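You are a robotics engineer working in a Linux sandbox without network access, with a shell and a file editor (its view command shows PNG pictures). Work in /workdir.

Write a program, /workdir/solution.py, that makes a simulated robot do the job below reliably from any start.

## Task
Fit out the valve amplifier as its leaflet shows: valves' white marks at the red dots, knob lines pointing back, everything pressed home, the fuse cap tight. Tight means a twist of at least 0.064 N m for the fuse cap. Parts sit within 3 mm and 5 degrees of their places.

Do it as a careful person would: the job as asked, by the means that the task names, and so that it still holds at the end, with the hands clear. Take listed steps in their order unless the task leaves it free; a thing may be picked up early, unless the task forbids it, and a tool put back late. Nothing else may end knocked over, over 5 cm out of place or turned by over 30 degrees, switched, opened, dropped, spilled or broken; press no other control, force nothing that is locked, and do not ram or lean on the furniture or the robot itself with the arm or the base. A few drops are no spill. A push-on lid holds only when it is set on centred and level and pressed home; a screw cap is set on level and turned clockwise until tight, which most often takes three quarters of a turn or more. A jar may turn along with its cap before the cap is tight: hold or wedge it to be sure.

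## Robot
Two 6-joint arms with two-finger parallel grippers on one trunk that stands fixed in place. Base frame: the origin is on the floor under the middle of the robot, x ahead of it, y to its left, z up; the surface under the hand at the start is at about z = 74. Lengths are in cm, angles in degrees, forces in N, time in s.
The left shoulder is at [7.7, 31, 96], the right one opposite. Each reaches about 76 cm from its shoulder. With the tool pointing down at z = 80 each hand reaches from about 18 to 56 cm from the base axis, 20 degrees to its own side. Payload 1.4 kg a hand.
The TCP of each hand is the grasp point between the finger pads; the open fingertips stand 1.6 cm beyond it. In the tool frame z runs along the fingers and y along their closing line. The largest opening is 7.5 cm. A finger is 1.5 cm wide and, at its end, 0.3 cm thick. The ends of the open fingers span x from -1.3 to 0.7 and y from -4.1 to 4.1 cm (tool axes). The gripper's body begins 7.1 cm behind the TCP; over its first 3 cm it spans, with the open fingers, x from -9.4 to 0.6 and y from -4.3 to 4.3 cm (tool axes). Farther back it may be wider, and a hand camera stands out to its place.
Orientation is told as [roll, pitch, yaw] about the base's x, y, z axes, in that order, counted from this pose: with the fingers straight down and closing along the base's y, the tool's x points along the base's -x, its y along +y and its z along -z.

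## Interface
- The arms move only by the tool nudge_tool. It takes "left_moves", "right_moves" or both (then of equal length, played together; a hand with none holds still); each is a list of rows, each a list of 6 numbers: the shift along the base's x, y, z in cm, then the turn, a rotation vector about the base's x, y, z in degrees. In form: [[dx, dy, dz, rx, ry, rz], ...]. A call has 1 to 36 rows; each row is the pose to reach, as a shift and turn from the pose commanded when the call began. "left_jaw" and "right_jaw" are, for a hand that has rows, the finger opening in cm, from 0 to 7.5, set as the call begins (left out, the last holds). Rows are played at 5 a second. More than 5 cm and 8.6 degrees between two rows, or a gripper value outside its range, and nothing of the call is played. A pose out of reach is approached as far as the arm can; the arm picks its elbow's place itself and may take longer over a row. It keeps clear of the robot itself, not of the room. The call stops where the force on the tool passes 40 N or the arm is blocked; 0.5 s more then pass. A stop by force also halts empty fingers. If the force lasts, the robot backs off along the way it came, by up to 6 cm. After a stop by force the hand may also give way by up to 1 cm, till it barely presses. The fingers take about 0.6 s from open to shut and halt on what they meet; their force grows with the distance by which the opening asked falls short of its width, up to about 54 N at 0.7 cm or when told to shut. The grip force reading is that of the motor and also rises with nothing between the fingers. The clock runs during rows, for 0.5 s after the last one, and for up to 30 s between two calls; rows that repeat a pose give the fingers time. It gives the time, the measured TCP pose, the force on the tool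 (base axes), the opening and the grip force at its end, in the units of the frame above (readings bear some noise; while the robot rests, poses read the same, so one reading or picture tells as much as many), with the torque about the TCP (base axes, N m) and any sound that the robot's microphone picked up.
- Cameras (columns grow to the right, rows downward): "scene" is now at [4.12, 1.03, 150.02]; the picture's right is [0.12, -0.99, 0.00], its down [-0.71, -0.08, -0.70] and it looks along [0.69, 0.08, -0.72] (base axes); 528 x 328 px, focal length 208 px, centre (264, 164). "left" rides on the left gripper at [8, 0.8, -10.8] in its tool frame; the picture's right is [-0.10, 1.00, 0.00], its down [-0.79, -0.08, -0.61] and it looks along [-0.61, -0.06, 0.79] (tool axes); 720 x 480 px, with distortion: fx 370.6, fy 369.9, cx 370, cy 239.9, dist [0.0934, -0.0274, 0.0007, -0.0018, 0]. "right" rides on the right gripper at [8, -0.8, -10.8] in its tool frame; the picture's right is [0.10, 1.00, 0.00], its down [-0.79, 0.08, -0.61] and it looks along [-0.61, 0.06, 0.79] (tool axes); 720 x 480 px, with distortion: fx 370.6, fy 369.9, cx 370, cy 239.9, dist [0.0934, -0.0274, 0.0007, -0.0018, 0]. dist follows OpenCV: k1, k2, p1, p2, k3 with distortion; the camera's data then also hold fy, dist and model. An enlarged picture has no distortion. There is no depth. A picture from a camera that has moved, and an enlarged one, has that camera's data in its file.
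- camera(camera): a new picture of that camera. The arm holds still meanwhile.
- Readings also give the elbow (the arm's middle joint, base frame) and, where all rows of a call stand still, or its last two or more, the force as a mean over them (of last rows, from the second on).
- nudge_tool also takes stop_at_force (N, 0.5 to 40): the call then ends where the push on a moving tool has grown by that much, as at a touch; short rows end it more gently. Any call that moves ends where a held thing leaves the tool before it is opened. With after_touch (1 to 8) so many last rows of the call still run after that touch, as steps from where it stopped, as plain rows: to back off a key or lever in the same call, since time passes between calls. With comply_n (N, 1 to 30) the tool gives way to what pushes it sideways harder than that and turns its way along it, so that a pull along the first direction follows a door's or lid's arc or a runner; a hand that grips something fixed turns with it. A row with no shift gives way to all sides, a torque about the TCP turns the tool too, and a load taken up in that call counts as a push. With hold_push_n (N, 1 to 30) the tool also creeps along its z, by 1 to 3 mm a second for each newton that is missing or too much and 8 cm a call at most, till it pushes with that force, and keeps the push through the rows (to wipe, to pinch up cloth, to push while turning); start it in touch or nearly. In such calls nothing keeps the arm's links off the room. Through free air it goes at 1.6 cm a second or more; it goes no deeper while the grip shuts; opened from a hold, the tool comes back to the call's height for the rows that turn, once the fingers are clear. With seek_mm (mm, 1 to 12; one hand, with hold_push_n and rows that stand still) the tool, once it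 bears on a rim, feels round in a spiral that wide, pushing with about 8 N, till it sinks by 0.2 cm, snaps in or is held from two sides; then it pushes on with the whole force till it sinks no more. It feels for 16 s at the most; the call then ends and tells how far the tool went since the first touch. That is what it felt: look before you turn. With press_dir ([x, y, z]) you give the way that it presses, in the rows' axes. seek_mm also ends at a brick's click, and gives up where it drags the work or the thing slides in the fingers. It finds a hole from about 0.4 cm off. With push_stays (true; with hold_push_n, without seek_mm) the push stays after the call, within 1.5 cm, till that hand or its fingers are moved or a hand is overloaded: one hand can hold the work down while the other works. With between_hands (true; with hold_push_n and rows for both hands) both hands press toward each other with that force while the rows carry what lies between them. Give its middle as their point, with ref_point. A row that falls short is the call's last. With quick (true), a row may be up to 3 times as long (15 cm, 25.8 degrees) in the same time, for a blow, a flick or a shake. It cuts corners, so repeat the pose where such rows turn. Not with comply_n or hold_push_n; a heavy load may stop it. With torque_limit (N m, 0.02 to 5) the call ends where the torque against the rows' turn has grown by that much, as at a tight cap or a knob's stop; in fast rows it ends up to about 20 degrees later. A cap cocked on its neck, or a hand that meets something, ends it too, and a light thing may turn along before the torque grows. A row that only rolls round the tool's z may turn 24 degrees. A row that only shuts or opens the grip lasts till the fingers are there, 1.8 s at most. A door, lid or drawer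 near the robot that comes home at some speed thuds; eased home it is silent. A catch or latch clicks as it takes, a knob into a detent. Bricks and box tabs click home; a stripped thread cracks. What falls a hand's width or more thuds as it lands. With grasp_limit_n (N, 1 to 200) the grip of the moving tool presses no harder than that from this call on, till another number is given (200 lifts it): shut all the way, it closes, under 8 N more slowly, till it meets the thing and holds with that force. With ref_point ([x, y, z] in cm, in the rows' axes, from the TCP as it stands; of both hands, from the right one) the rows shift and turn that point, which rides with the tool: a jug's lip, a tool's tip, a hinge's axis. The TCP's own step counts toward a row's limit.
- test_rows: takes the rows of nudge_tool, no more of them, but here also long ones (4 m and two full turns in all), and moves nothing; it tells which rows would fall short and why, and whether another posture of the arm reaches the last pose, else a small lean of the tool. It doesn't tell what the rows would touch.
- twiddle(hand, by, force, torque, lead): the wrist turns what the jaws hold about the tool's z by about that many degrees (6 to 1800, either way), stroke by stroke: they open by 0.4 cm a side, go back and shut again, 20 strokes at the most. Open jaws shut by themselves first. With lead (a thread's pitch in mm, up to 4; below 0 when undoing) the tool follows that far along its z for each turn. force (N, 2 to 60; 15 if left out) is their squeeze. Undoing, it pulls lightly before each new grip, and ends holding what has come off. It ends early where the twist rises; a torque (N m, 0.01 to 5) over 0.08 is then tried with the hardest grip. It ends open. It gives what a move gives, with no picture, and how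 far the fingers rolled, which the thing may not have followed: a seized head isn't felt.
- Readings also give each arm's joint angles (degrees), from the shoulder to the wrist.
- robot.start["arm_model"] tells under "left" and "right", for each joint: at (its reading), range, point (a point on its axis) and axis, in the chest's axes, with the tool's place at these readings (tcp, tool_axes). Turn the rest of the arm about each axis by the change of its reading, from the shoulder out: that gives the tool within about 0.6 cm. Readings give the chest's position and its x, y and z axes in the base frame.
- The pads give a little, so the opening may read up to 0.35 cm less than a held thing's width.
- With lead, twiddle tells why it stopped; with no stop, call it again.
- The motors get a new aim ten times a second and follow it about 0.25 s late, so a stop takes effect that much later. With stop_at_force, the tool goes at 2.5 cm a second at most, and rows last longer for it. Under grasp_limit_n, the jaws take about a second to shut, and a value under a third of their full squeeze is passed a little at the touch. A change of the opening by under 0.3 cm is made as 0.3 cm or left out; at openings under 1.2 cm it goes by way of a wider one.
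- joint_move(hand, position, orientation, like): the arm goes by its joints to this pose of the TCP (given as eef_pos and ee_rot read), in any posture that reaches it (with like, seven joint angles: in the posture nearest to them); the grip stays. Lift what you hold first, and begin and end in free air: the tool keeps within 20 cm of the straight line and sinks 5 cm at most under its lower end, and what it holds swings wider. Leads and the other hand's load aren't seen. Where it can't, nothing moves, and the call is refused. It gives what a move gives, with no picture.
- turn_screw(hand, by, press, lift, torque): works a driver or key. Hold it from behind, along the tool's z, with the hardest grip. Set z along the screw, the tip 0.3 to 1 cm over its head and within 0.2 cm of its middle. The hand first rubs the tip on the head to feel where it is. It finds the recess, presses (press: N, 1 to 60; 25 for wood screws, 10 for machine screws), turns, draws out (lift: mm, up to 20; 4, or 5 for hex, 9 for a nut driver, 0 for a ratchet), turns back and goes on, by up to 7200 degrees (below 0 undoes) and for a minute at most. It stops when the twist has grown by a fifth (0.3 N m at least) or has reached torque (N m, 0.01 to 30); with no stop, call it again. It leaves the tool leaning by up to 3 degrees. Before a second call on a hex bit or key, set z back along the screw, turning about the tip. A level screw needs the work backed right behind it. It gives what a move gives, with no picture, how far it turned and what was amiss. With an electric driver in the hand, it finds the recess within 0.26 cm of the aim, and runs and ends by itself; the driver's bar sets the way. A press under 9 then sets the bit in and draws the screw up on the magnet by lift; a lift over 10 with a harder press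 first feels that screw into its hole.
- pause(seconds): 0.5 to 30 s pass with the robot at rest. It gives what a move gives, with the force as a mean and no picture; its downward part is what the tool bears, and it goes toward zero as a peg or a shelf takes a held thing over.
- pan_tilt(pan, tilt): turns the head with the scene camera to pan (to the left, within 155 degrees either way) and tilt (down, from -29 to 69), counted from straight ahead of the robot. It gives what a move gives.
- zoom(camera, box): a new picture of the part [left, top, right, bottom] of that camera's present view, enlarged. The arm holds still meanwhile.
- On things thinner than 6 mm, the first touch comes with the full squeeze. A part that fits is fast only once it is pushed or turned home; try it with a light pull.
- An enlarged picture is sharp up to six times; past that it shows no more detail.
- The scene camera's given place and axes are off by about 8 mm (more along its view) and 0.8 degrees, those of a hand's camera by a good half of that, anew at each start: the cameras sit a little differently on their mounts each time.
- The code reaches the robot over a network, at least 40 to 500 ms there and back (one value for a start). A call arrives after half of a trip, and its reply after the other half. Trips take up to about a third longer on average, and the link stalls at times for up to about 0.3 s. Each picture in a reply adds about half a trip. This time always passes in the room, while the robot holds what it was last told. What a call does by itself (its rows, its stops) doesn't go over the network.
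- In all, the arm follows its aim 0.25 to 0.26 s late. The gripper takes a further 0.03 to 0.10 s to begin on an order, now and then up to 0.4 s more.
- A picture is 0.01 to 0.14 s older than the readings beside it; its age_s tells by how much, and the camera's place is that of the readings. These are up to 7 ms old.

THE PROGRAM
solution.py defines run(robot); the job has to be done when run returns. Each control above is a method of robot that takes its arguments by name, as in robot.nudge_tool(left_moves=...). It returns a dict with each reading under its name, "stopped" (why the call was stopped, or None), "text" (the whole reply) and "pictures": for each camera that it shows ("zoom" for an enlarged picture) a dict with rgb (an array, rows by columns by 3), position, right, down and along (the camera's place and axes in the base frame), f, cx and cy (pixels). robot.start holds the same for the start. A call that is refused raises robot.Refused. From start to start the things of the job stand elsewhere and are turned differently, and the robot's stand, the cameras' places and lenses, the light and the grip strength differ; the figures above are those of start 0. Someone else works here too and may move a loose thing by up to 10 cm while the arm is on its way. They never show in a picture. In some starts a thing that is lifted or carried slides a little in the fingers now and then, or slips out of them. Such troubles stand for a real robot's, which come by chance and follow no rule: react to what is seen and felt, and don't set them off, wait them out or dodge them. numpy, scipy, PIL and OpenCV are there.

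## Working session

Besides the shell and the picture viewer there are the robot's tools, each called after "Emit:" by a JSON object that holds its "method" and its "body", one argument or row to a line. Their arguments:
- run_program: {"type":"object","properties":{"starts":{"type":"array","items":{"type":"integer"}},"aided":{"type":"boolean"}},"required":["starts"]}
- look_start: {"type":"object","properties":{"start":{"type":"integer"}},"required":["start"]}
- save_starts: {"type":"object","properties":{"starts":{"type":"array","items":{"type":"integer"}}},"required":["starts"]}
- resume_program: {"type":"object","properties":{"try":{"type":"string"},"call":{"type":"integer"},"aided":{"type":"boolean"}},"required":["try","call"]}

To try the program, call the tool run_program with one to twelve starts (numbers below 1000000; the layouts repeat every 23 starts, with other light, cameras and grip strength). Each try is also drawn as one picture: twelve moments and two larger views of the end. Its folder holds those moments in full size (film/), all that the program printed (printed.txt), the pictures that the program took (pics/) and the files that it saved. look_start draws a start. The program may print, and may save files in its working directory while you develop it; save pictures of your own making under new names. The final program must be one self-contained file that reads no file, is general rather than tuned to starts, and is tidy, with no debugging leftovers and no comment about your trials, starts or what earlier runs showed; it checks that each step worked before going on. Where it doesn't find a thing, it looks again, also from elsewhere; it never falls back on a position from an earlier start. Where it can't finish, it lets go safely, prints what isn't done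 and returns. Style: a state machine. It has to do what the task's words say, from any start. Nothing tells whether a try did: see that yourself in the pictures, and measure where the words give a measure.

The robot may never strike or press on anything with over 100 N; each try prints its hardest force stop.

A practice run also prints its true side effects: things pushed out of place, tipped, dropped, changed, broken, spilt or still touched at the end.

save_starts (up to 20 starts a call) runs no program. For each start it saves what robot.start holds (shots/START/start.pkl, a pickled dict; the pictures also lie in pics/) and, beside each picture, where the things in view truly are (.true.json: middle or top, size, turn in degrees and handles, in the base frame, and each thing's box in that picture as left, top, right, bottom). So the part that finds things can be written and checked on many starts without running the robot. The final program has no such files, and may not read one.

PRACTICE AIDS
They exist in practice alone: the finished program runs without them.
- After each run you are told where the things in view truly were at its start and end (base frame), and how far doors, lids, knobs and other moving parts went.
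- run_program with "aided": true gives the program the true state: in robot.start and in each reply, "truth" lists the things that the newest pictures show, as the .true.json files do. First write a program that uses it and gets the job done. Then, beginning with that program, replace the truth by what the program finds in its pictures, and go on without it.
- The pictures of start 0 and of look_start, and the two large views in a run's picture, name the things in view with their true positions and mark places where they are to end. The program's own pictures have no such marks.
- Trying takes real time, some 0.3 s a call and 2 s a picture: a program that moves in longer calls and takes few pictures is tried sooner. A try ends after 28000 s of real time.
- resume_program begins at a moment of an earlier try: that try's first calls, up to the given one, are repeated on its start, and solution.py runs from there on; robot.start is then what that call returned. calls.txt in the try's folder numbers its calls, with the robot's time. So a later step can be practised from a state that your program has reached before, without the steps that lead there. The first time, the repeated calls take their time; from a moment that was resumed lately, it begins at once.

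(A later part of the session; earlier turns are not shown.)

```bash
cd /workdir && cat mk.sh && wc -l src/*.py exp/*.py tools/*.py && cat src/kin.py
```

```text
#!/bin/bash
# concatenate parts into solution.py
cd /workdir
out=""
for f in "$@"; do cat $f; echo; echo; done > solution.py
python3 -m py_compile solution.py
  180 src/arm.py
  146 src/kin.py
   60 src/model.py
   37 src/see.py
  333 src/vision.py
   49 exp/base.py
   11 exp/dbg.py
   20 exp/e1.py
   30 exp/e2.py
   13 exp/e3.py
   30 exp/e4.py
   56 tools/ba.py
   46 tools/common.py
   14 tools/mont.py
   42 tools/shape.py
 1067 total
import math
import numpy as np
import cv2
from scipy import ndimage, optimize
from scipy.spatial.transform import Rotation

# ---------------------------------------------------------------- geometry

UP = np.array([0.0, 0.0, 1.0])
TOOL_DOWN = np.diag([-1.0, 1.0, -1.0])


def vec(*values):
    return np.array(values, float)


def unit(v):
    return v / np.linalg.norm(v, axis=-1, keepdims=True)


def wrap(degrees):
    return (degrees + 180.0) % 360.0 - 180.0


def rot(rotvec):
    """Rotation matrix of a rotation vector in degrees."""
    return cv2.Rodrigues(np.radians(np.asarray(rotvec, float)))[0]


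def rotvec(matrix):
    return Rotation.from_matrix(matrix).as_rotvec(degrees=True)


def rot_z(degrees):
    c, s = math.cos(math.radians(degrees)), math.sin(math.radians(degrees))
    return np.array([[c, -s, 0], [s, c, 0], [0, 0, 1.0]])


def rot_y(degrees):
    c, s = math.cos(math.radians(degrees)), math.sin(math.radians(degrees))
    return np.array([[c, 0, s], [0, 1.0, 0], [-s, 0, c]])


def rot_x(degrees):
    c, s = math.cos(math.radians(degrees)), math.sin(math.radians(degrees))
    return np.array([[1.0, 0, 0], [0, c, -s], [0, s, c]])


def pose(position=(0, 0, 0), rotation=None):
    T = np.eye(4)
    T[:3, 3] = position
    if rotation is not None:
        T[:3, :3] = rotation
    return T


def inverse(T):
    return pose(-T[:3, :3].T @ T[:3, 3], T[:3, :3].T)


def apply(T, points):
    return np.asarray(points, float) @ T[:3, :3].T + T[:3, 3]


def shifted(T, shift):
    return pose(T[:3, 3] + shift, T[:3, :3])


def difference(goal, start):
    """Shift and turn (base axes) that lead from one pose to another."""
    return np.r_[goal[:3, 3] - start[:3, 3], rotvec(goal[:3, :3] @ start[:3, :3].T)]


def stepped(T, step):
    return pose(T[:3, 3] + step[:3], rot(step[3:]) @ T[:3, :3])


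def hand_rotation(heading, lean):
    """Jaws level, the camera behind the fingers looking toward heading, fingers leaning that way."""
    return rot_z(heading) @ rot_y(-lean) @ TOOL_DOWN


# -------------------------------------------------------------- kinematics

class Kinematics:
    """Closed-form model of one arm, with its lengths taken from the robot's arm model."""

    def __init__(self, model, chest):
        keep = [0, 1, 3, 4, 5, 6]
        point = np.array(model["point"], float)[keep] + chest
        axis = np.array(model["axis"], float)[keep]
        at = np.array(model["at"], float)[keep]
        self.limits = np.array(model["range"], float)[keep]
        self.foot = vec(point[0, 0], point[0, 1], point[1, 2])
        self.side = float(np.sign(axis[0, 2]))
        self.offset = np.linalg.norm(point[1, :2] - point[0, :2])
        self.upper = np.linalg.norm(point[2] - point[1])
        fore = point[3] - point[2]
        self.fore = np.linalg.norm(fore)
        self.crank = at[1] + at[2] - math.degrees(math.atan2(np.hypot(*fore[:2]), fore[2]))
        self.wrist = np.linalg.norm(np.cross(point[4] - point[3], axis[4]))
        centre = point[4] - axis[4] * np.dot(point[4] - point[3], axis[4])
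        self.reach = np.array(model["tool_axes"], float) @ (np.array(model["tcp"]) + chest - centre)
        self.reach[1] = 0.0

    def frames(self, q):
        """Points and axes of the six joints, and the tool's pose."""
        plane = rot_z(self.side * q[0])
        across, up = plane[:, 1], UP
        shoulder = self.foot + self.offset * plane[:, 0]
        elbow = shoulder + self.upper * (plane @ rot_y(q[1]))[:, 2]
        wrist = elbow + self.fore * (plane @ rot_y(q[1] + q[2] - self.crank))[:, 2]
        link = plane @ rot_y(q[1] + q[2] + q[3])
        centre = wrist + self.wrist * link[:, 2]
        R = link @ rot_x(self.side * (q[4] - 90.0)) @ rot_z(q[5] * self.side)
        points = np.array([self.foot, shoulder, elbow, wrist, centre, centre])
        axes = np.array([self.side * up, across, across, across, self.side * link[:, 0], self.side * R[:, 2]])
        return points, axes, pose(centre + R @ self.reach, R)

    def solve(self, T):
        """Joint angles (elbow up) for a tool pose, or None where it is out of reach."""
        R = T[:3, :3]
        centre = T[:3, 3] - R @ self.reach - self.foot
        heading = math.degrees(math.atan2(centre[1], centre[0]))
        local = rot_z(-heading) @ R
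        swing = -math.degrees(math.asin(np.clip(local[1, 2], -1, 1)))
        pitch = math.degrees(math.atan2(local[0, 2], local[2, 2])) % 360.0
        last = (rot_y(pitch) @ rot_x(swing)).T @ local
        roll = math.degrees(math.atan2(last[1, 0], last[0, 0]))
        out = math.hypot(centre[0], centre[1]) - self.offset - self.wrist * math.sin(math.radians(pitch))
        high = centre[2] - self.wrist * math.cos(math.radians(pitch))
        span = math.hypot(out, high)
        cosine = (span ** 2 - self.upper ** 2 - self.fore ** 2) / (2 * self.upper * self.fore)
        if abs(cosine) > 1:
            return None
        bend = math.acos(cosine)
        lift = math.degrees(math.atan2(out, high) - math.atan2(self.fore * math.sin(bend),
                                                               self.upper + self.fore * cosine))
        elbow = math.degrees(bend) + self.crank
        return vec(self.side * heading, lift, elbow, pitch - lift - elbow, 90 + self.side * swing,
                   self.side * roll)

    def jacobian(self, q):
        """Shift (cm) and turn (degrees) of the tool for a degree at each joint."""
        points, axes, T = self.frames(q)
        return np.vstack([np.radians(np.cross(axes, T[:3, 3] - points)).T, axes.T])
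```

```bash
cd /workdir && cat src/vision.py src/model.py
```

```text
# ------------------------------------------------------------------ solids

class Lathe:
    """A solid of revolution about z, given by (radius, height) corners from the bottom up."""

    def __init__(self, profile):
        self.r, self.z = np.array(profile, float).T
        self.radius, self.bottom, self.top = self.r.max(), self.z[0], self.z[-1]

    def radius_at(self, z):
        return np.interp(z, self.z + np.arange(len(self.z)) * 1e-6, self.r)

    def distance(self, points):
        out = np.hypot(points[..., 0], points[..., 1]) - self.radius_at(points[..., 2])
        beyond = np.maximum(self.bottom - points[..., 2], points[..., 2] - self.top)
        return np.where((out > 0) & (beyond > 0), np.hypot(out, beyond), np.maximum(out, beyond))


class Box:
    def __init__(self, low, high):
        self.middle, self.half = (vec(*high) + low) / 2, (vec(*high) - low) / 2

    def distance(self, points):
        d = np.abs(points - self.middle) - self.half
        return np.linalg.norm(np.maximum(d, 0), axis=-1) + np.minimum(d.max(axis=-1), 0)


class Gripper:
    """The hand in its tool frame, at a given opening."""
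    Z = vec(-6.0, -5.2, -4.6, -3.6, -2.8, -1.6, -0.5, 1.6)
    BACK = vec(-9.7, -9.6, -7.5, -5.6, -4.7, -3.5, -2.6, -0.8)
    THICK = vec(2.6, 2.6, 2.6, 1.9, 1.5, 1.05, 0.7, 0.3)
    FRONT = 0.55

    def __init__(self, opening):
        self.gap = opening / 2
        wide = max(5.5, self.gap + 2.6)
        self.rack = Box((-9.7, -wide, -8.5), (0.7, wide, -5.8))

    def distance(self, points):
        x, y, z = points[..., 0], np.abs(points[..., 1]) - self.gap, points[..., 2]
        finger = np.maximum.reduce([x - self.FRONT, 0.75 * (np.interp(z, self.Z, self.BACK) - x), -y,
                                    y - np.interp(z, self.Z, self.THICK), z - self.Z[-1], self.Z[0] - z])
        return np.minimum(finger, self.rack.distance(points))

    def skin(self):
        """Points on the hand's surface: the fingers first, then rack, motor and camera."""
        fingers = []
        for z in np.linspace(self.Z[-1], self.Z[0], 12):
            back, thick = np.interp(z, self.Z, self.BACK), np.interp(z, self.Z, self.THICK)
            for x in np.linspace(back, self.FRONT, 2 + int((self.FRONT - back) / 1.5)):
                fingers += [(x, side * (self.gap + t), z) for side in (-1, 1) for t in (0, thick)]
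        wide = self.rack.half[1]
        body = [(x, y, z) for x in np.linspace(-9.7, 0.7, 7) for y in np.linspace(-wide, wide, 7)
                for z in (-5.8, -8.5)]
        body += [(-4.4 + 3.2 * math.cos(a), 3.2 * math.sin(a), z) for z in (-11, -14, -17, -20)
                 for a in np.arange(0, 6.28, 0.785)]
        body += [(x, 0, -11.5) for x in (0.5, 2, 3.5, 5, 6.5)]
        body += [(8.5 + 1.7 * math.cos(a), y, -11.8 + 1.7 * math.sin(a)) for y in (-2, 0, 2)
                 for a in np.arange(0, 6.28, 1.57)]
        return np.array(fingers), np.array(body)


def hidden(points, eye, solids):
    """Which points are screened from the eye by solids, each as (shape, pose, margin)."""
    toward = eye - points
    length = np.linalg.norm(toward, axis=-1, keepdims=True)
    steps = np.r_[np.arange(0.1, 4, 0.13), np.arange(4, 30, 0.25)]
    steps = steps[steps < length.min(initial=30.0)]
    path = points[:, None] + (toward / length)[:, None] * steps[:, None]
    screened = np.zeros(len(points), bool)
    for shape, place, margin in solids:
        screened |= (shape.distance(apply(inverse(place), path)) < margin).any(axis=1)
    return screened


# ---------------------------------------------------------------- pictures

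class View:
    """A picture with its lens; points are given in the camera's own frame."""

    def __init__(self, picture):
        self.rgb = np.asarray(picture["rgb"], np.float32)
        self.size = vec(self.rgb.shape[1], self.rgb.shape[0])
        self.focal = vec(picture["f"], picture.get("fy") or picture["f"])
        self.centre = vec(picture["cx"], picture["cy"]) - 0.5
        self.dist = np.array(picture.get("dist") if picture.get("dist") is not None else [0] * 5, float)
        u, _, vt = np.linalg.svd(np.array([picture["right"], picture["down"], picture["along"]], float).T)
        self.pose = pose(picture["position"], u @ vt)

    def project(self, points):
        depth = np.maximum(points[..., 2], 0.5)
        x, y = points[..., 0] / depth, points[..., 1] / depth
        if self.dist.any():
            k1, k2, p1, p2, k3 = self.dist
            r = np.minimum(x * x + y * y, 2.0)
            gain = 1 + r * (k1 + r * (k2 + r * k3))
            x, y = (x * gain + 2 * p1 * x * y + p2 * (r + 2 * x * x),
                    y * gain + 2 * p2 * x * y + p1 * (r + 2 * y * y))
        return np.stack([x, y], axis=-1) * self.focal + self.centre

    def rays(self, pixels):
        flat = ((np.asarray(pixels, float) - self.centre) / self.focal).reshape(-1, 1, 2)
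        flat = cv2.undistortPoints(flat, np.eye(3), self.dist).reshape(-1, 2)
        return unit(np.c_[flat, np.ones(len(flat))])

    def contains(self, pixels, border=3):
        return ((pixels > border) & (pixels < self.size - 1 - border)).all(axis=-1)

    def sample(self, pixels, image=None):
        """Colours (or values of another image of this size) at the pixels."""
        image = self.rgb if image is None else image
        flat = np.asarray(pixels, np.float32).reshape(-1, 2)
        padded = np.resize(flat, (-(-len(flat) // 1024), 1024, 2))
        values = cv2.remap(image, padded, None, cv2.INTER_LINEAR, borderMode=cv2.BORDER_REPLICATE)
        return values.reshape((-1,) + image.shape[2:])[:len(flat)].reshape(pixels.shape[:-1] + image.shape[2:])


# ------------------------------------------------- fitting models to pictures

class Marks:
    """Points of a model: on edges (with their tangents) or the middles of small dark spots."""

    def __init__(self, points=(), tangents=(), spot=0.0):
        self.points = np.array(points, float).reshape(-1, 3)
        self.tangents = np.broadcast_to(np.array(tangents, float).reshape(-1, 3), self.points.shape)
        self.spot = np.broadcast_to(np.array(spot, float), len(self.points))

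    def __add__(self, other):
        return Marks(np.r_[self.points, other.points], np.r_[self.tangents, other.tangents],
                     np.r_[self.spot, other.spot])

    def __getitem__(self, keep):
        return Marks(self.points[keep], self.tangents[keep], self.spot[keep])

    def __len__(self):
        return len(self.points)

    def moved(self, T):
        return Marks(apply(T, self.points), self.tangents @ T[:3, :3].T, self.spot)


def line_marks(start, end, spacing):
    start, end = vec(*start), vec(*end)
    count = max(1, int(np.linalg.norm(end - start) / spacing))
    return Marks(start + (end - start) * (np.arange(count)[:, None] + 0.5) / count, unit(end - start))


def ring_marks(radius, height, spacing):
    angle = np.linspace(0, 2 * np.pi, max(12, int(2 * np.pi * radius / spacing)), endpoint=False)
    c, s = np.cos(angle), np.sin(angle)
    return Marks(np.c_[radius * c, radius * s, 0 * c + height], np.c_[-s, c, 0 * c])


def flank_marks(lower, upper, eye, spacing):
    """The two outline edges of the cone between two (radius, height) corners."""
    (r1, z1), (r2, z2) = lower, upper
    cosine = (r1 + (r2 - r1) / (z2 - z1) * (eye[2] - z1)) / max(math.hypot(eye[0], eye[1]), 1e-6)
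    marks = Marks()
    if abs(cosine) < 0.97:
        for side in (-1, 1):
            a = math.atan2(eye[1], eye[0]) + side * math.acos(cosine)
            c, s = math.cos(a), math.sin(a)
            marks += line_marks((r1 * c, r1 * s, z1), (r2 * c, r2 * s, z2), spacing)
    return marks


def normals_of(view, T, marks):
    """Pixels of the marks, their normals in the picture and the pixels to a cm there."""
    inside = apply(T, marks.points)
    pixels = view.project(inside)
    along = unit(view.project(apply(T, marks.points + 0.01 * marks.tangents)) - pixels + 1e-9)
    return pixels, along[:, ::-1] * (1, -1), view.focal[0] / inside[:, 2]


def find_edges(view, T, marks, reach):
    """For each mark the nearest strong edge across it: pixel, normal and weight."""
    pixels, normals, scale = normals_of(view, T, marks)
    span = max(1.5, reach * float(np.median(scale)))
    step = max(0.5, span / 12)
    half = int(span / step) + 6
    across = np.arange(-half, half + 1) * step
    aside = np.linspace(-1, 1, 5) * float(np.clip(0.04 * np.median(scale), 1.2, 4))
    grid = (pixels[:, None, None] + normals[:, None, None] * across[:, None, None]
            + (normals[:, ::-1] * (1, -1))[:, None, None] * aside[:, None])
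    profile = view.sample(grid).mean(axis=2)
    blur = max(0.9 / step, 1.0)
    slope = np.linalg.norm(ndimage.gaussian_filter1d(profile, blur, axis=1, order=1), axis=-1) * blur
    level = ndimage.gaussian_filter1d(profile.mean(axis=-1), 2 * blur, axis=1)
    strength = slope / (0.012 * level + 0.7)
    peak = (slope >= np.roll(slope, 1, 1)) & (slope > np.roll(slope, -1, 1)) & (np.abs(across) <= span)
    merit = peak * strength / (strength + 4) * np.exp(-(across / span) ** 2)
    row, best = np.arange(len(pixels)), np.clip(merit.argmax(axis=1), 1, len(across) - 2)
    a, b, c = (slope[row, best + k] for k in (-1, 0, 1))
    offset = across[best] + step * np.clip(0.5 * (a - c) / np.minimum(a - 2 * b + c, -1e-6), -1, 1)
    weight = np.clip((strength[row, best] - 1.0) / 2.5, 0, 1) * peak[row, best]
    return pixels + normals * offset[:, None], normals, weight


def find_spots(view, T, marks, reach):
    """For each mark the middle of the nearest dark spot in its level plane: pixel and weight."""
    found, weight = np.zeros((len(marks), 2)), np.zeros(len(marks))
    for size in np.unique(marks.spot):
        which = marks.spot == size
        step = size / 3
        half = int((reach + 2.5 * size) / step)
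        axis = np.arange(-half, half + 1) * step
        grid = np.stack(np.meshgrid(axis, axis, [0.0], indexing="ij"), axis=-1)[:, :, 0]
        shade = view.sample(view.project(apply(T, marks.points[which, None, None] + grid)))[..., 1]
        wide = ndimage.gaussian_filter(shade, (0, 4.5, 4.5), mode="nearest")
        dark = 1 - ndimage.gaussian_filter(shade, (0, 2, 2), mode="nearest") / (wide + 1)
        far = np.linalg.norm(grid, axis=-1)
        peak = (dark == ndimage.maximum_filter(dark, (1, 3, 3))) & (far <= reach + step)
        merit = peak * np.clip(dark, 0, 0.1) * np.exp(-(far / (reach + step)) ** 2)
        row = np.arange(which.sum())
        i, j = np.clip(np.unravel_index(merit.reshape(len(row), -1).argmax(axis=1), far.shape), 1, 2 * half - 1)
        middle = dark[row, i, j]
        point, roundness = marks.points[which] + grid[i, j], []
        for k, (a, c) in enumerate(((dark[row, i - 1, j], dark[row, i + 1, j]),
                                    (dark[row, i, j - 1], dark[row, i, j + 1]))):
            curve = np.minimum(a - 2 * middle + c, -1e-6)
            point[:, k] += step * np.clip(0.5 * (a - c) / curve, -1, 1)
            roundness.append(-curve)
        found[which] = view.project(apply(T, point))
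        weight[which] = (np.clip((middle - 0.015) / 0.03, 0, 1) * peak[row, i, j]
                         * (np.minimum(*roundness) > 0.15 * np.maximum(*roundness)))
    return found, weight


class Fit:
    """A model's pose in the camera's frame, the share of its marks that were met, and its covariance."""

    def __init__(self, T, support, count, covariance):
        self.T, self.support, self.count, self.covariance = T, support, count, covariance


def nudged(T, step):
    return T @ pose(step[:3], rot(step[3:]))


def own_step(T, start):
    """The step, in the model's own axes, that leads from start to T."""
    d = inverse(start) @ T
    return np.r_[d[:3, 3], rotvec(d[:3, :3])]


def pixel_slopes(view, T, points):
    base = view.project(apply(T, points))
    return base, np.stack([(view.project(apply(nudged(T, e * 0.01), points)) - base) / 0.01 for e in np.eye(6)], -1)


def visible_marks(view, T, marks):
    inside = apply(T, marks.points)
    return marks[view.contains(view.project(inside)) & (inside[:, 2] > 2)]


def refine(views, marks_for, T, prior, spread, reaches):
    """Move the model onto the pictures' edges and spots, searching ever less far."""
    stiffness = np.linalg.inv(spread) if np.ndim(spread) == 2 else np.diag(1.0 / np.square(spread))
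    support, total, normal = 0.0, 0, stiffness
    for reach in reaches:
        marks, pairs, total = marks_for(T), [], 0
        for view in views:
            seen = visible_marks(view, T, marks)
            edges, spots = seen[seen.spot == 0], seen[seen.spot > 0]
            total += len(edges) + 4 * len(spots)
            if len(edges):
                pairs.append((view, edges.points) + find_edges(view, T, edges, reach) + (1.0,))
            if len(spots):
                found, weight = find_spots(view, T, spots, reach)
                pairs += [(view, spots.points, found, np.tile(n, (len(spots), 1)), weight, 2.0) for n in np.eye(2)]
        if total < 8:
            return Fit(T, 0.0, total, np.linalg.inv(stiffness))
        for _ in range(3):
            normal, pull, support = stiffness.copy(), -stiffness @ own_step(T, prior), 0.0
            for view, points, found, normals, weight, worth in pairs:
                pixels, slopes = pixel_slopes(view, T, points)
                miss = ((found - pixels) * normals).sum(axis=1)
                J = np.einsum("nk,nkp->np", normals, slopes)
                noise = np.maximum(0.35 * reach * view.focal[0] / apply(T, points)[:, 2], 0.6)
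                agree = weight / (1 + (miss / noise) ** 2) ** 2
                w = worth * agree / noise ** 2 / 2
                normal += J.T @ (J * w[:, None])
                pull += J.T @ (w * miss)
                support += worth * (np.minimum(2 * weight, 1) * (np.abs(miss) < 1.5 * noise)).sum()
            T = nudged(T, np.linalg.solve(normal, pull))
    return Fit(T, support / total, total, np.linalg.inv(normal))


def evidence_maps(view, blur):
    """Blurred maps of edge direction (three tensor parts) and of small dark spots."""
    smooth = cv2.GaussianBlur(view.rgb, (0, 0), max(0.8, blur / 4))
    gain = max(0.9, blur / 4) / (0.012 * smooth.mean(axis=2) + 0.7) / 8
    gx, gy = (cv2.Sobel(smooth, cv2.CV_32F, *order) * gain[..., None] for order in ((1, 0), (0, 1)))
    tensor = np.stack([(gx * gx).sum(2), (gx * gy).sum(2), (gy * gy).sum(2)], axis=-1)
    tensor /= (tensor[..., 0] + tensor[..., 2] + 9)[..., None]
    green = cv2.GaussianBlur(view.rgb[..., 1], (0, 0), 0.7)
    size = 2 * int(2.5 * blur) + 3
    ground = cv2.morphologyEx(green, cv2.MORPH_CLOSE, np.ones((size, size), np.uint8))
    dark = np.clip(4 * (1 - green / (ground + 1)) - 0.4, 0, 1) * (ground > 0.7 * np.percentile(green, 80))
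    dark = cv2.dilate(dark.astype(np.float32), np.ones((int(blur) | 1,) * 2, np.uint8))
    return cv2.GaussianBlur(np.dstack([tensor, dark]).astype(np.float32), (0, 0), 0.7 * blur)


def search(view, marks, T, shifts, variants, grain, keep):
    """The best few poses among the variants of T, each shifted by each of the shifts (model axes)."""
    marks = visible_marks(view, T, marks)
    if len(marks) < 6:
        return [T]
    marks = marks[(marks.spot > 0) | (np.arange(len(marks)) % (1 + len(marks) // 220) == 0)]
    maps = evidence_maps(view, max(1.0, grain * view.focal[0] / np.median(apply(T, marks.points)[:, 2])))
    scores = []
    for variant in variants:
        base, slopes = pixel_slopes(view, variant, marks.points)
        nx, ny = normals_of(view, variant, marks)[1].T
        pixels = base + np.einsum("nkp,sp->snk", slopes[..., :3], shifts)
        m = view.sample(pixels, maps)
        edge = m[..., 0] * (nx * nx - 0.5 * ny * ny) + 3 * m[..., 1] * nx * ny + m[..., 2] * (ny * ny - 0.5 * nx * nx)
        scores.append((np.where(marks.spot > 0, 3 * m[..., 3], edge) * view.contains(pixels)).sum(axis=1))
    scores = np.array(scores)
    best, score, chosen = scores.argmax(axis=0), scores.max(axis=0), []
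    for _ in range(keep):
        k = int(score.argmax())
        chosen.append(variants[best[k]] @ pose(shifts[k]))
        score[np.linalg.norm(shifts - shifts[k], axis=1) < 3 * grain] = -np.inf
    return chosen


def disc(radius, step, first=(1, 0, 0), second=(0, 1, 0)):
    """A grid of shifts over a disc in the plane of two directions."""
    axis = np.arange(-int(radius / step), int(radius / step) + 1) * step
    a, b = (g.ravel() for g in np.meshgrid(axis, axis))
    return (np.outer(a, first) + np.outer(b, second))[np.hypot(a, b) <= radius]
# ------------------------------------------------- the amplifier and its parts
# The amplifier's frame lies on the table under its middle, x toward its back.

TABLE = 74.0
SOCKET_TOP = 6.4
PLATE = SOCKET_TOP - 1.7
SOCKET_Y = {"driver": 8.8, "output L": 2.7, "output R": -3.1, "rectifier": -8.9}
HOLES = np.array([(-0.6, 0.595), (-0.6, -0.595), (0.55, 0.555), (0.55, -0.555), (-1.39, 0.0)])
FRONT_ROW = -5.84
DIALS = {"small knob": (6.2, 1.448), "large knob": (0.0, 1.9)}
HOLDER_Y = -8.5
SOCKET = Lathe([(1.8, PLATE), (1.8, SOCKET_TOP)])
SHAFT = Lathe([(0.62, PLATE), (0.62, PLATE + 0.25), (0.3, PLATE + 0.25), (0.3, PLATE + 1.49)])
HOLDER = Lathe([(0.937, PLATE), (0.937, PLATE + 1.3), (0.625, PLATE + 1.3), (0.625, PLATE + 2.13)])
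TRANSFORMERS = [Box((4.0, 5.5, PLATE), (8.4, 10.9, 10.2)), Box((4.0, -1.1, PLATE), (8.4, 4.3, 10.2)),
                Box((4.0, -11.1, PLATE), (8.4, -3.4, 11.4))]
CHASSIS = [Box((-8.5, -12, 0), (8.5, 12, PLATE)), Box((-8.7, 12, 0), (8.7, 13.2, PLATE + 0.2)),
           Box((-8.7, -13.2, 0), (8.7, -12, PLATE + 0.2))]
FITTINGS = ([(SOCKET, pose((0, y, 0))) for y in SOCKET_Y.values()]
            + [(SHAFT, pose((FRONT_ROW, y, 0))) for y, _ in DIALS.values()]
            + [(HOLDER, pose((FRONT_ROW, HOLDER_Y, 0)))] + [(box, np.eye(4)) for box in TRANSFORMERS])


def amplifier_marks(eye, screens=()):
    """Holes, dots, dial ticks and edges of the amplifier that can be seen from the eye."""
    marks = Marks([(x, y + dy, SOCKET_TOP) for y in SOCKET_Y.values() for x, dy in HOLES], (1, 0, 0), 0.21)
    for y, radius in DIALS.values():
        angles = np.radians(27.0 * np.arange(-5, 6))
        marks += Marks([(FRONT_ROW + radius * math.cos(a), y + radius * math.sin(a), PLATE) for a in angles],
                       (1, 0, 0), 0.1)
    marks += line_marks((-8.31, -11.5, PLATE - 0.13), (-8.31, 11.5, PLATE - 0.13), 0.7)
    for y in (-11.9, 11.92):
        marks += line_marks((-8, y, PLATE - 0.04), (3.5, y, PLATE - 0.04), 0.7)
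    for box in TRANSFORMERS:
        low, high = box.middle[1] - box.half[1] + 0.5, box.middle[1] + box.half[1] - 0.5
        marks += line_marks((4.03, low, PLATE), (4.03, high, PLATE), 0.9)
    for y in SOCKET_Y.values():
        marks += ring_marks(1.77, SOCKET_TOP - 0.03, 0.8).moved(pose((0, y, 0)))
    at = vec(FRONT_ROW, HOLDER_Y, 0)
    corners = list(zip(HOLDER.r, HOLDER.z))
    holder = flank_marks(*corners[:2], eye - at, 0.2) + flank_marks(*corners[2:], eye - at, 0.2)
    for corner in (corners[0], corners[1], corners[3], (0.34, HOLDER.top - 0.02)):
        holder += ring_marks(*corner, 0.25)
    marks += holder.moved(pose(at))
    solids = [(shape, place, -0.06) for shape, place in FITTINGS] + list(screens)
    return marks[~hidden(marks.points, eye, solids)]


def finger_marks(opening):
    """The outline of the two fingers as their own camera sees it, in the tool frame."""
    outer = [(0.45, 0.27, 1.55), (0.45, 0.74, -1.08), (0.5, 1.24, -2.4), (0.55, 1.77, -3.8)]
    inner = [(0.35, 0.0, 1.6), (-0.75, 0.0, 1.6), (-2.6, 0.06, -0.4), (-4.08, 0.12, -2.4)]
    marks = Marks()
    for side in (-1, 1):
        for corners in (outer, inner):
            corners = [(x, side * (opening / 2 + y), z) for x, y, z in corners]
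            for start, end in zip(corners, corners[1:]):
                marks += line_marks(start, end, 0.2)
        marks += Marks([(0.42, side * (opening / 2 + y), 1.6) for y in (0.1, 0.135, 0.17)], (0, 1, 0))
    return marks
```

```bash
cd /workdir && cat src/arm.py src/see.py exp/dbg.py exp/e4.py
```

```text
# -------------------------------------------------------------------- arms

class Belief:
    """Kalman filter of how far the hand truly is from where the motors put it."""
    OFFSET, SAG, FOOT, TWIST, PLAY = slice(0, 6), slice(6, 10), slice(10, 13), slice(13, 16), slice(16, 22)
    SPREAD = vec(1.0, 1.0, 1.2, 2.0, 2.0, 2.0, 0.6, 0.6, 0.6, 0.6, 0.6, 0.6, 0.2, 0.5, 0.5, 0.5,
                 0.2, 0.25, 0.3, 0.5, 0.5, 0.5)
    LEVERS = vec(45.0, 25.0, 8.0, 8.0)

    def __init__(self, kinematics):
        self.kinematics = kinematics
        self.state = np.zeros(len(self.SPREAD))
        self.covariance = np.diag(self.SPREAD ** 2)
        self.joints = np.zeros(6)

    def kept(self, q):
        """How much of the play seen at the last look still holds at these joint angles."""
        return 0.97 * math.exp(-np.linalg.norm(q - self.joints) / 40.0)

    def tool(self, q, state=None):
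        if state is None:
            state = self.state.copy()
            state[self.PLAY] *= self.kept(q)
        points, axes, T = self.kinematics.frames(q)
        lever = np.cross(axes, apply(T, (-4.4, 0, -12)) - points)[1:5, 2] / self.LEVERS
        true = q + state[self.OFFSET] + state[self.PLAY] + np.r_[0, state[self.SAG] * lever, 0]
        return shifted(self.kinematics.frames(true)[2], state[self.FOOT]) @ pose(rotation=rot(state[self.TWIST]))

    def joints_for(self, goal):
        """Motor angles that bring the true hand to the goal, or None."""
        aim = goal
        for _ in range(4):
            q = self.kinematics.solve(aim)
            if q is None:
                return None
            aim = stepped(aim, difference(goal, self.tool(q)))
        return self.kinematics.solve(aim)

    def expect(self, q, mount, place):
        """Pose of a thing in the hand camera's frame, and its slopes against the state."""
        keep = np.ones(len(self.state))
        keep[self.PLAY] = self.kept(q)
        self.state, self.joints = self.state * keep, q
        self.covariance = self.covariance * np.outer(keep, keep) + np.diag((1 - keep ** 2) * self.SPREAD ** 2)
        T = inverse(self.tool(q, self.state) @ mount) @ place
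        slopes = [own_step(inverse(self.tool(q, self.state + 0.01 * e) @ mount) @ place, T) / 0.01
                  for e in np.eye(len(self.state))]
        return T, np.array(slopes).T

    def learn(self, slopes, spread, step, remaining):
        gain = self.covariance @ slopes.T @ np.linalg.inv(spread)
        self.state = self.state + gain @ step
        self.covariance = self.covariance - gain @ (spread - remaining) @ gain.T


class Arm:
    """One arm: its commanded pose, its readings and moves that allow for the joints' friction."""
    FRICTION = vec(0.22, 0.85, 0.65, 0.55, 0.35, 0.4)
    STIFFNESS = vec(80.0, 80.0, 80.0, 10.0, 10.0, 10.0)

    def __init__(self, link, side):
        self.link, self.side = link, side
        self.kinematics = Kinematics(link.robot.start["arm_model"][side], vec(0, 0, link.reading["chest position"][2]))
        self.belief = Belief(self.kinematics)
        self.command = self.read
        self.lag = {1: self.FRICTION.copy(), -1: -self.FRICTION}
        self.mount = inverse(self.read) @ View(link.robot.start["pictures"][side]).pose

    @property
    def read(self):
        turn = Rotation.from_euler("xyz", self.link.reading[self.side + "_ee_rot"], degrees=True)
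        return pose(self.link.reading[self.side + "_eef_pos"], turn.as_matrix() @ TOOL_DOWN)

    @property
    def joints(self):
        q = self.kinematics.solve(self.read)
        return q if q is not None else np.delete(vec(*self.link.reading[self.side + "_joint angles"]), 2)

    @property
    def tool(self):
        return self.belief.tool(self.joints)

    @property
    def opening(self):
        return self.link.reading[self.side + "_opening"]

    @property
    def force(self):
        reading = self.link.reading
        return vec(*(reading.get(self.side + "_mean force") or reading[self.side + "_wrist_force"]))

    def play(self, poses, jaw=None, **options):
        """Command these poses, one to a row; returns why the arm stopped early, or None."""
        for first in range(0, len(poses), 36):
            part = poses[first:first + 36]
            arguments = {self.side + "_moves": [difference(T, self.command).tolist() for T in part]}
            if jaw is not None:
                arguments[self.side + "_jaw"] = float(jaw)
            stopped = self.link.call("nudge_tool", **arguments, **options)["stopped"]
            self.command = self.read if stopped else part[-1]
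            if stopped:
                return stopped
        return None

    def glide(self, path, pace=1.0, rest=0, **options):
        """Command the joints through a list of postures, in rows that are short enough."""
        poses, last = [], self.command
        q = self.kinematics.solve(last)
        q = self.joints if q is None else q
        for goal in path:
            for share in np.linspace(0, 1, 2 + int(4 * np.abs(goal - q).max()))[1:]:
                T = self.kinematics.frames(q + share * (goal - q))[2]
                step = difference(T, last)
                if np.linalg.norm(step[:3]) > 3.0 * pace or np.linalg.norm(step[3:]) > 6.0 * pace:
                    poses.append(T)
                    last = T
            q = goal
        poses += [self.kinematics.frames(q)[2]] * (1 + rest)
        return self.play(poses, **options)

    def aim(self, goal):
        """The command that makes each joint stop at its goal, given how far it last trailed."""
        miss = goal - self.joints
        way = np.where(np.abs(miss) > 0.035, np.sign(miss), 0)
        now = self.kinematics.solve(self.command)
        now = self.joints if now is None else now
        idle = goal + np.clip(now - self.joints, 0.6 * self.lag[-1] + 0.4 * self.lag[1],
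                              0.4 * self.lag[-1] + 0.6 * self.lag[1])
        return np.select([way > 0, way < 0], [goal + self.lag[1], goal + self.lag[-1]], idle), way

    def step(self, goal, **options):
        """One friction-compensated move of the joints to their goal."""
        command, way = self.aim(goal)
        stopped = self.glide([command], **options)
        if not stopped:
            trail = command - self.joints
            for sign in (1, -1):
                limits = np.sort([sign * self.FRICTION * -0.5, sign * (self.FRICTION * 2 + 0.3)], axis=0)
                learnt = np.clip(self.lag[sign] + 0.7 * (trail - self.lag[sign]), *limits)
                self.lag[sign] = np.where(way == sign, learnt, self.lag[sign])
        return stopped

    def settle(self, goal, point=(0, 0, 0), within=0.05, tries=6, **options):
        """Bring the true hand to the goal, judged at a point of the tool frame; returns the miss."""
        miss = math.inf
        for _ in range(tries):
            q = self.belief.joints_for(goal)
            if q is None or self.step(q, **options):
                return math.inf
            miss = np.linalg.norm(apply(goal, point) - apply(self.tool, point))
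            if miss < within and np.linalg.norm(difference(goal, self.tool)[3:]) < 10 * within:
                break
        return miss

    def grip(self, opening, rows=4, **options):
        return self.play([self.command] * rows, jaw=opening, **options)


class Link:
    """The robot with its newest reading."""

    def __init__(self, robot):
        self.robot, self.reading = robot, robot.start

    def call(self, name, **arguments):
        self.reading = getattr(self.robot, name)(**arguments)
        return self.reading

    def picture(self, camera):
        return View(self.robot.camera(camera=camera)["pictures"][camera])

    def close_up(self, camera, view, points, border=0.0):
        """An enlarged picture round points (camera frame) of the camera's present view."""
        pixels = view.project(points)
        middle = (pixels.min(axis=0) + pixels.max(axis=0)) / 2
        half = np.ptp(pixels, axis=0) / 2 + border * view.focal / points[:, 2].mean()
        half = view.size * np.clip((half / view.size).max(), 1 / 12, 0.45)
        middle = np.clip(middle, half, view.size - half)
        box = np.r_[middle - half, middle + half].tolist()
        return View(self.robot.zoom(camera=camera, box=box)["pictures"]["zoom"])
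# ------------------------------------------------- seeing with a hand camera

def calibrate_mount(arm, view):
    """Find where the hand camera truly sits from the open fingers in its picture."""
    T, marks = inverse(arm.mount), finger_marks(arm.opening)
    depths = [shifted(T, (0, 0, d)) for d in np.arange(-1.6, 1.7, 0.2)]
    starts = search(view, marks, T, disc(1.6, 0.08, arm.mount[:3, 0], arm.mount[:3, 1]), depths, 0.08, 3)
    fits = [refine([view], lambda _: marks, start, start, (1, 1, 1, 0.4, 0.4, 0.4), (0.2, 0.12, 0.08, 0.05, 0.05))
            for start in starts]
    best = max(fits, key=lambda fit: fit.support)
    if best.support > 0.75:
        arm.mount = inverse(best.T)
    return best.support > 0.75


def sight_amplifier(arm, view, place, solids):
    """Find the amplifier in a hand camera's picture and correct the belief about the hand by it."""
    expected, slopes = arm.belief.expect(arm.joints, arm.mount, place)
    spread = slopes @ arm.belief.covariance @ slopes.T + np.diag(vec(0.02, 0.02, 0.02, 0.05, 0.05, 0.05) ** 2)
    local = [(shape, inverse(place) @ at, margin) for shape, at, margin in solids]

    def marks_for(T):
        hand = (Gripper(arm.opening), inverse(T) @ inverse(arm.mount), 0.15)
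        return amplifier_marks(inverse(T)[:3, 3], local + [hand])

    marks = marks_for(expected)
    doubt = math.sqrt(np.linalg.eigvalsh(spread[:3, :3])[-1])
    fits = [refine([view], marks_for, expected, expected, spread, (0.3, 0.2, 0.12, 0.07, 0.05))]
    if fits[0].support < 0.7:
        turns, heights = ((-5, -2.5, 0, 2.5, 5), (-1.4, -0.7, 0, 0.7, 1.4)) if doubt > 0.5 else ((-1.5, 0, 1.5), (0,))
        variants = [expected @ pose((0, 0, z), rot_z(turn)) for turn in turns for z in heights]
        for start in search(view, marks, expected, disc(min(4 * doubt + 0.6, 3.5), 0.2), variants, 0.2, 3):
            fits.append(refine([view], marks_for, start, expected, spread, (0.5, 0.4, 0.3, 0.2, 0.12, 0.07, 0.05)))
    best = max(fits, key=lambda fit: fit.support)
    if best.support > 0.5:
        arm.belief.learn(slopes, spread, own_step(best.T, expected), best.covariance)
    return best
import pickle, time
np.set_printoptions(precision=2,suppress=True,linewidth=220)
LOGF=open('log.txt','w'); KEEP=[]
def log(*a): print(*a,file=LOGF,flush=True)
def keep(**k):
    KEEP.append(k); pickle.dump(KEEP,open('keep.pkl','wb'))
def truth(r,word):
    return [(t['centre'],t['yaw'],t['tilt']) for t in r.get('truth',[]) if word in t['name']]
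def state(a,tag=''):
    r=a.link.reading; qc=a.kinematics.solve(a.command); T=a.tool
    log(f"{tag:9s} t={r['time']:.0f} p={T[:3,3]} cmd-q={qc-a.joints if qc is not None else None} F={a.force} M={r[a.side+'_torque']} o={a.opening} g={r[a.side+'_finger_force']}", r['stopped'] or '', r.get('sound') or r.get('sounds') or '')
def run(robot):
    link=Link(robot); R=Arm(link,'right'); L=Arm(link,'left')
    AMP=pose((54,2,74))
    for a in (R,L): log(calibrate_mount(a,View(robot.start['pictures'][a.side])),a.mount[:3,3])
    def go(a,T,**k):
        a.glide([a.belief.joints_for(T)],**k)
    def sight(a,solids=()):
        v=link.picture(a.side); before=a.tool; t=time.process_time()
        f=sight_amplifier(a,v,AMP,solids)
        log('sight',round(f.support,2),f.count,difference(a.tool,before),difference(a.tool,a.read),round(time.process_time()-t,2))
        keep(kind='sight',side=a.side,q=a.joints,qc=a.kinematics.solve(a.command),tool=AMP@inverse(f.T)@inverse(a.mount),cov=f.covariance,support=f.support)
        return v
    go(R,pose((38,-20,97),hand_rotation(20,15)))
    for p,h,l in [((48,-3,91),25,20),((50,-8,89),0,20),((48,4,89),40,35),((49,-4,88),-20,30),((48,-4,88),60,20),((47,-6,88),20,5),((52,8,88),35,40),((45,-2,93),0,25),((49,-5,87),30,25)]:
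        go(R,pose(p,hand_rotation(h,l)),rest=1); sight(R)
    G=pose((49,-5,87),hand_rotation(30,25))
    for d in [(0,0,0),(.3,0,0),(.3,.3,0),(.3,.3,-.3),(.2,.3,-.6),(.2,.2,-.9),(.1,.2,-.9),(.2,.2,-.9),(.2,.3,-.9),(.2,.3,-1.5)]:
        g=shifted(G,d)
        for i in range(4):
            R.step(R.belief.joints_for(g)); e=difference(g,R.tool); log('   step',e,R.lag[1],R.lag[-1])
            if np.linalg.norm(e[:3])<.04: break
        sight(R)
    # stiffness: push on the table
    go(R,pose((42,-5,93),hand_rotation(30,25))); go(R,pose((38,-8,78),hand_rotation(30,30)),jaw=0)
    R.settle(pose((38,-8,76.2),hand_rotation(30,30)))
    for k in range(16):
        R.play([shifted(R.command,(0,0,-.4))]*3); state(R,'push'); keep(kind='push',q=R.joints,qc=R.kinematics.solve(R.command),F=R.force,M=link.reading['right_torque'])
        if R.force[2]>25 or R.force[2]<-25: break
    log(link.reading['text'])
    R.play([shifted(R.command,(0,0,4))]*3); R.play([shifted(R.command,(0,0,3))]*3); state(R,'up')
```

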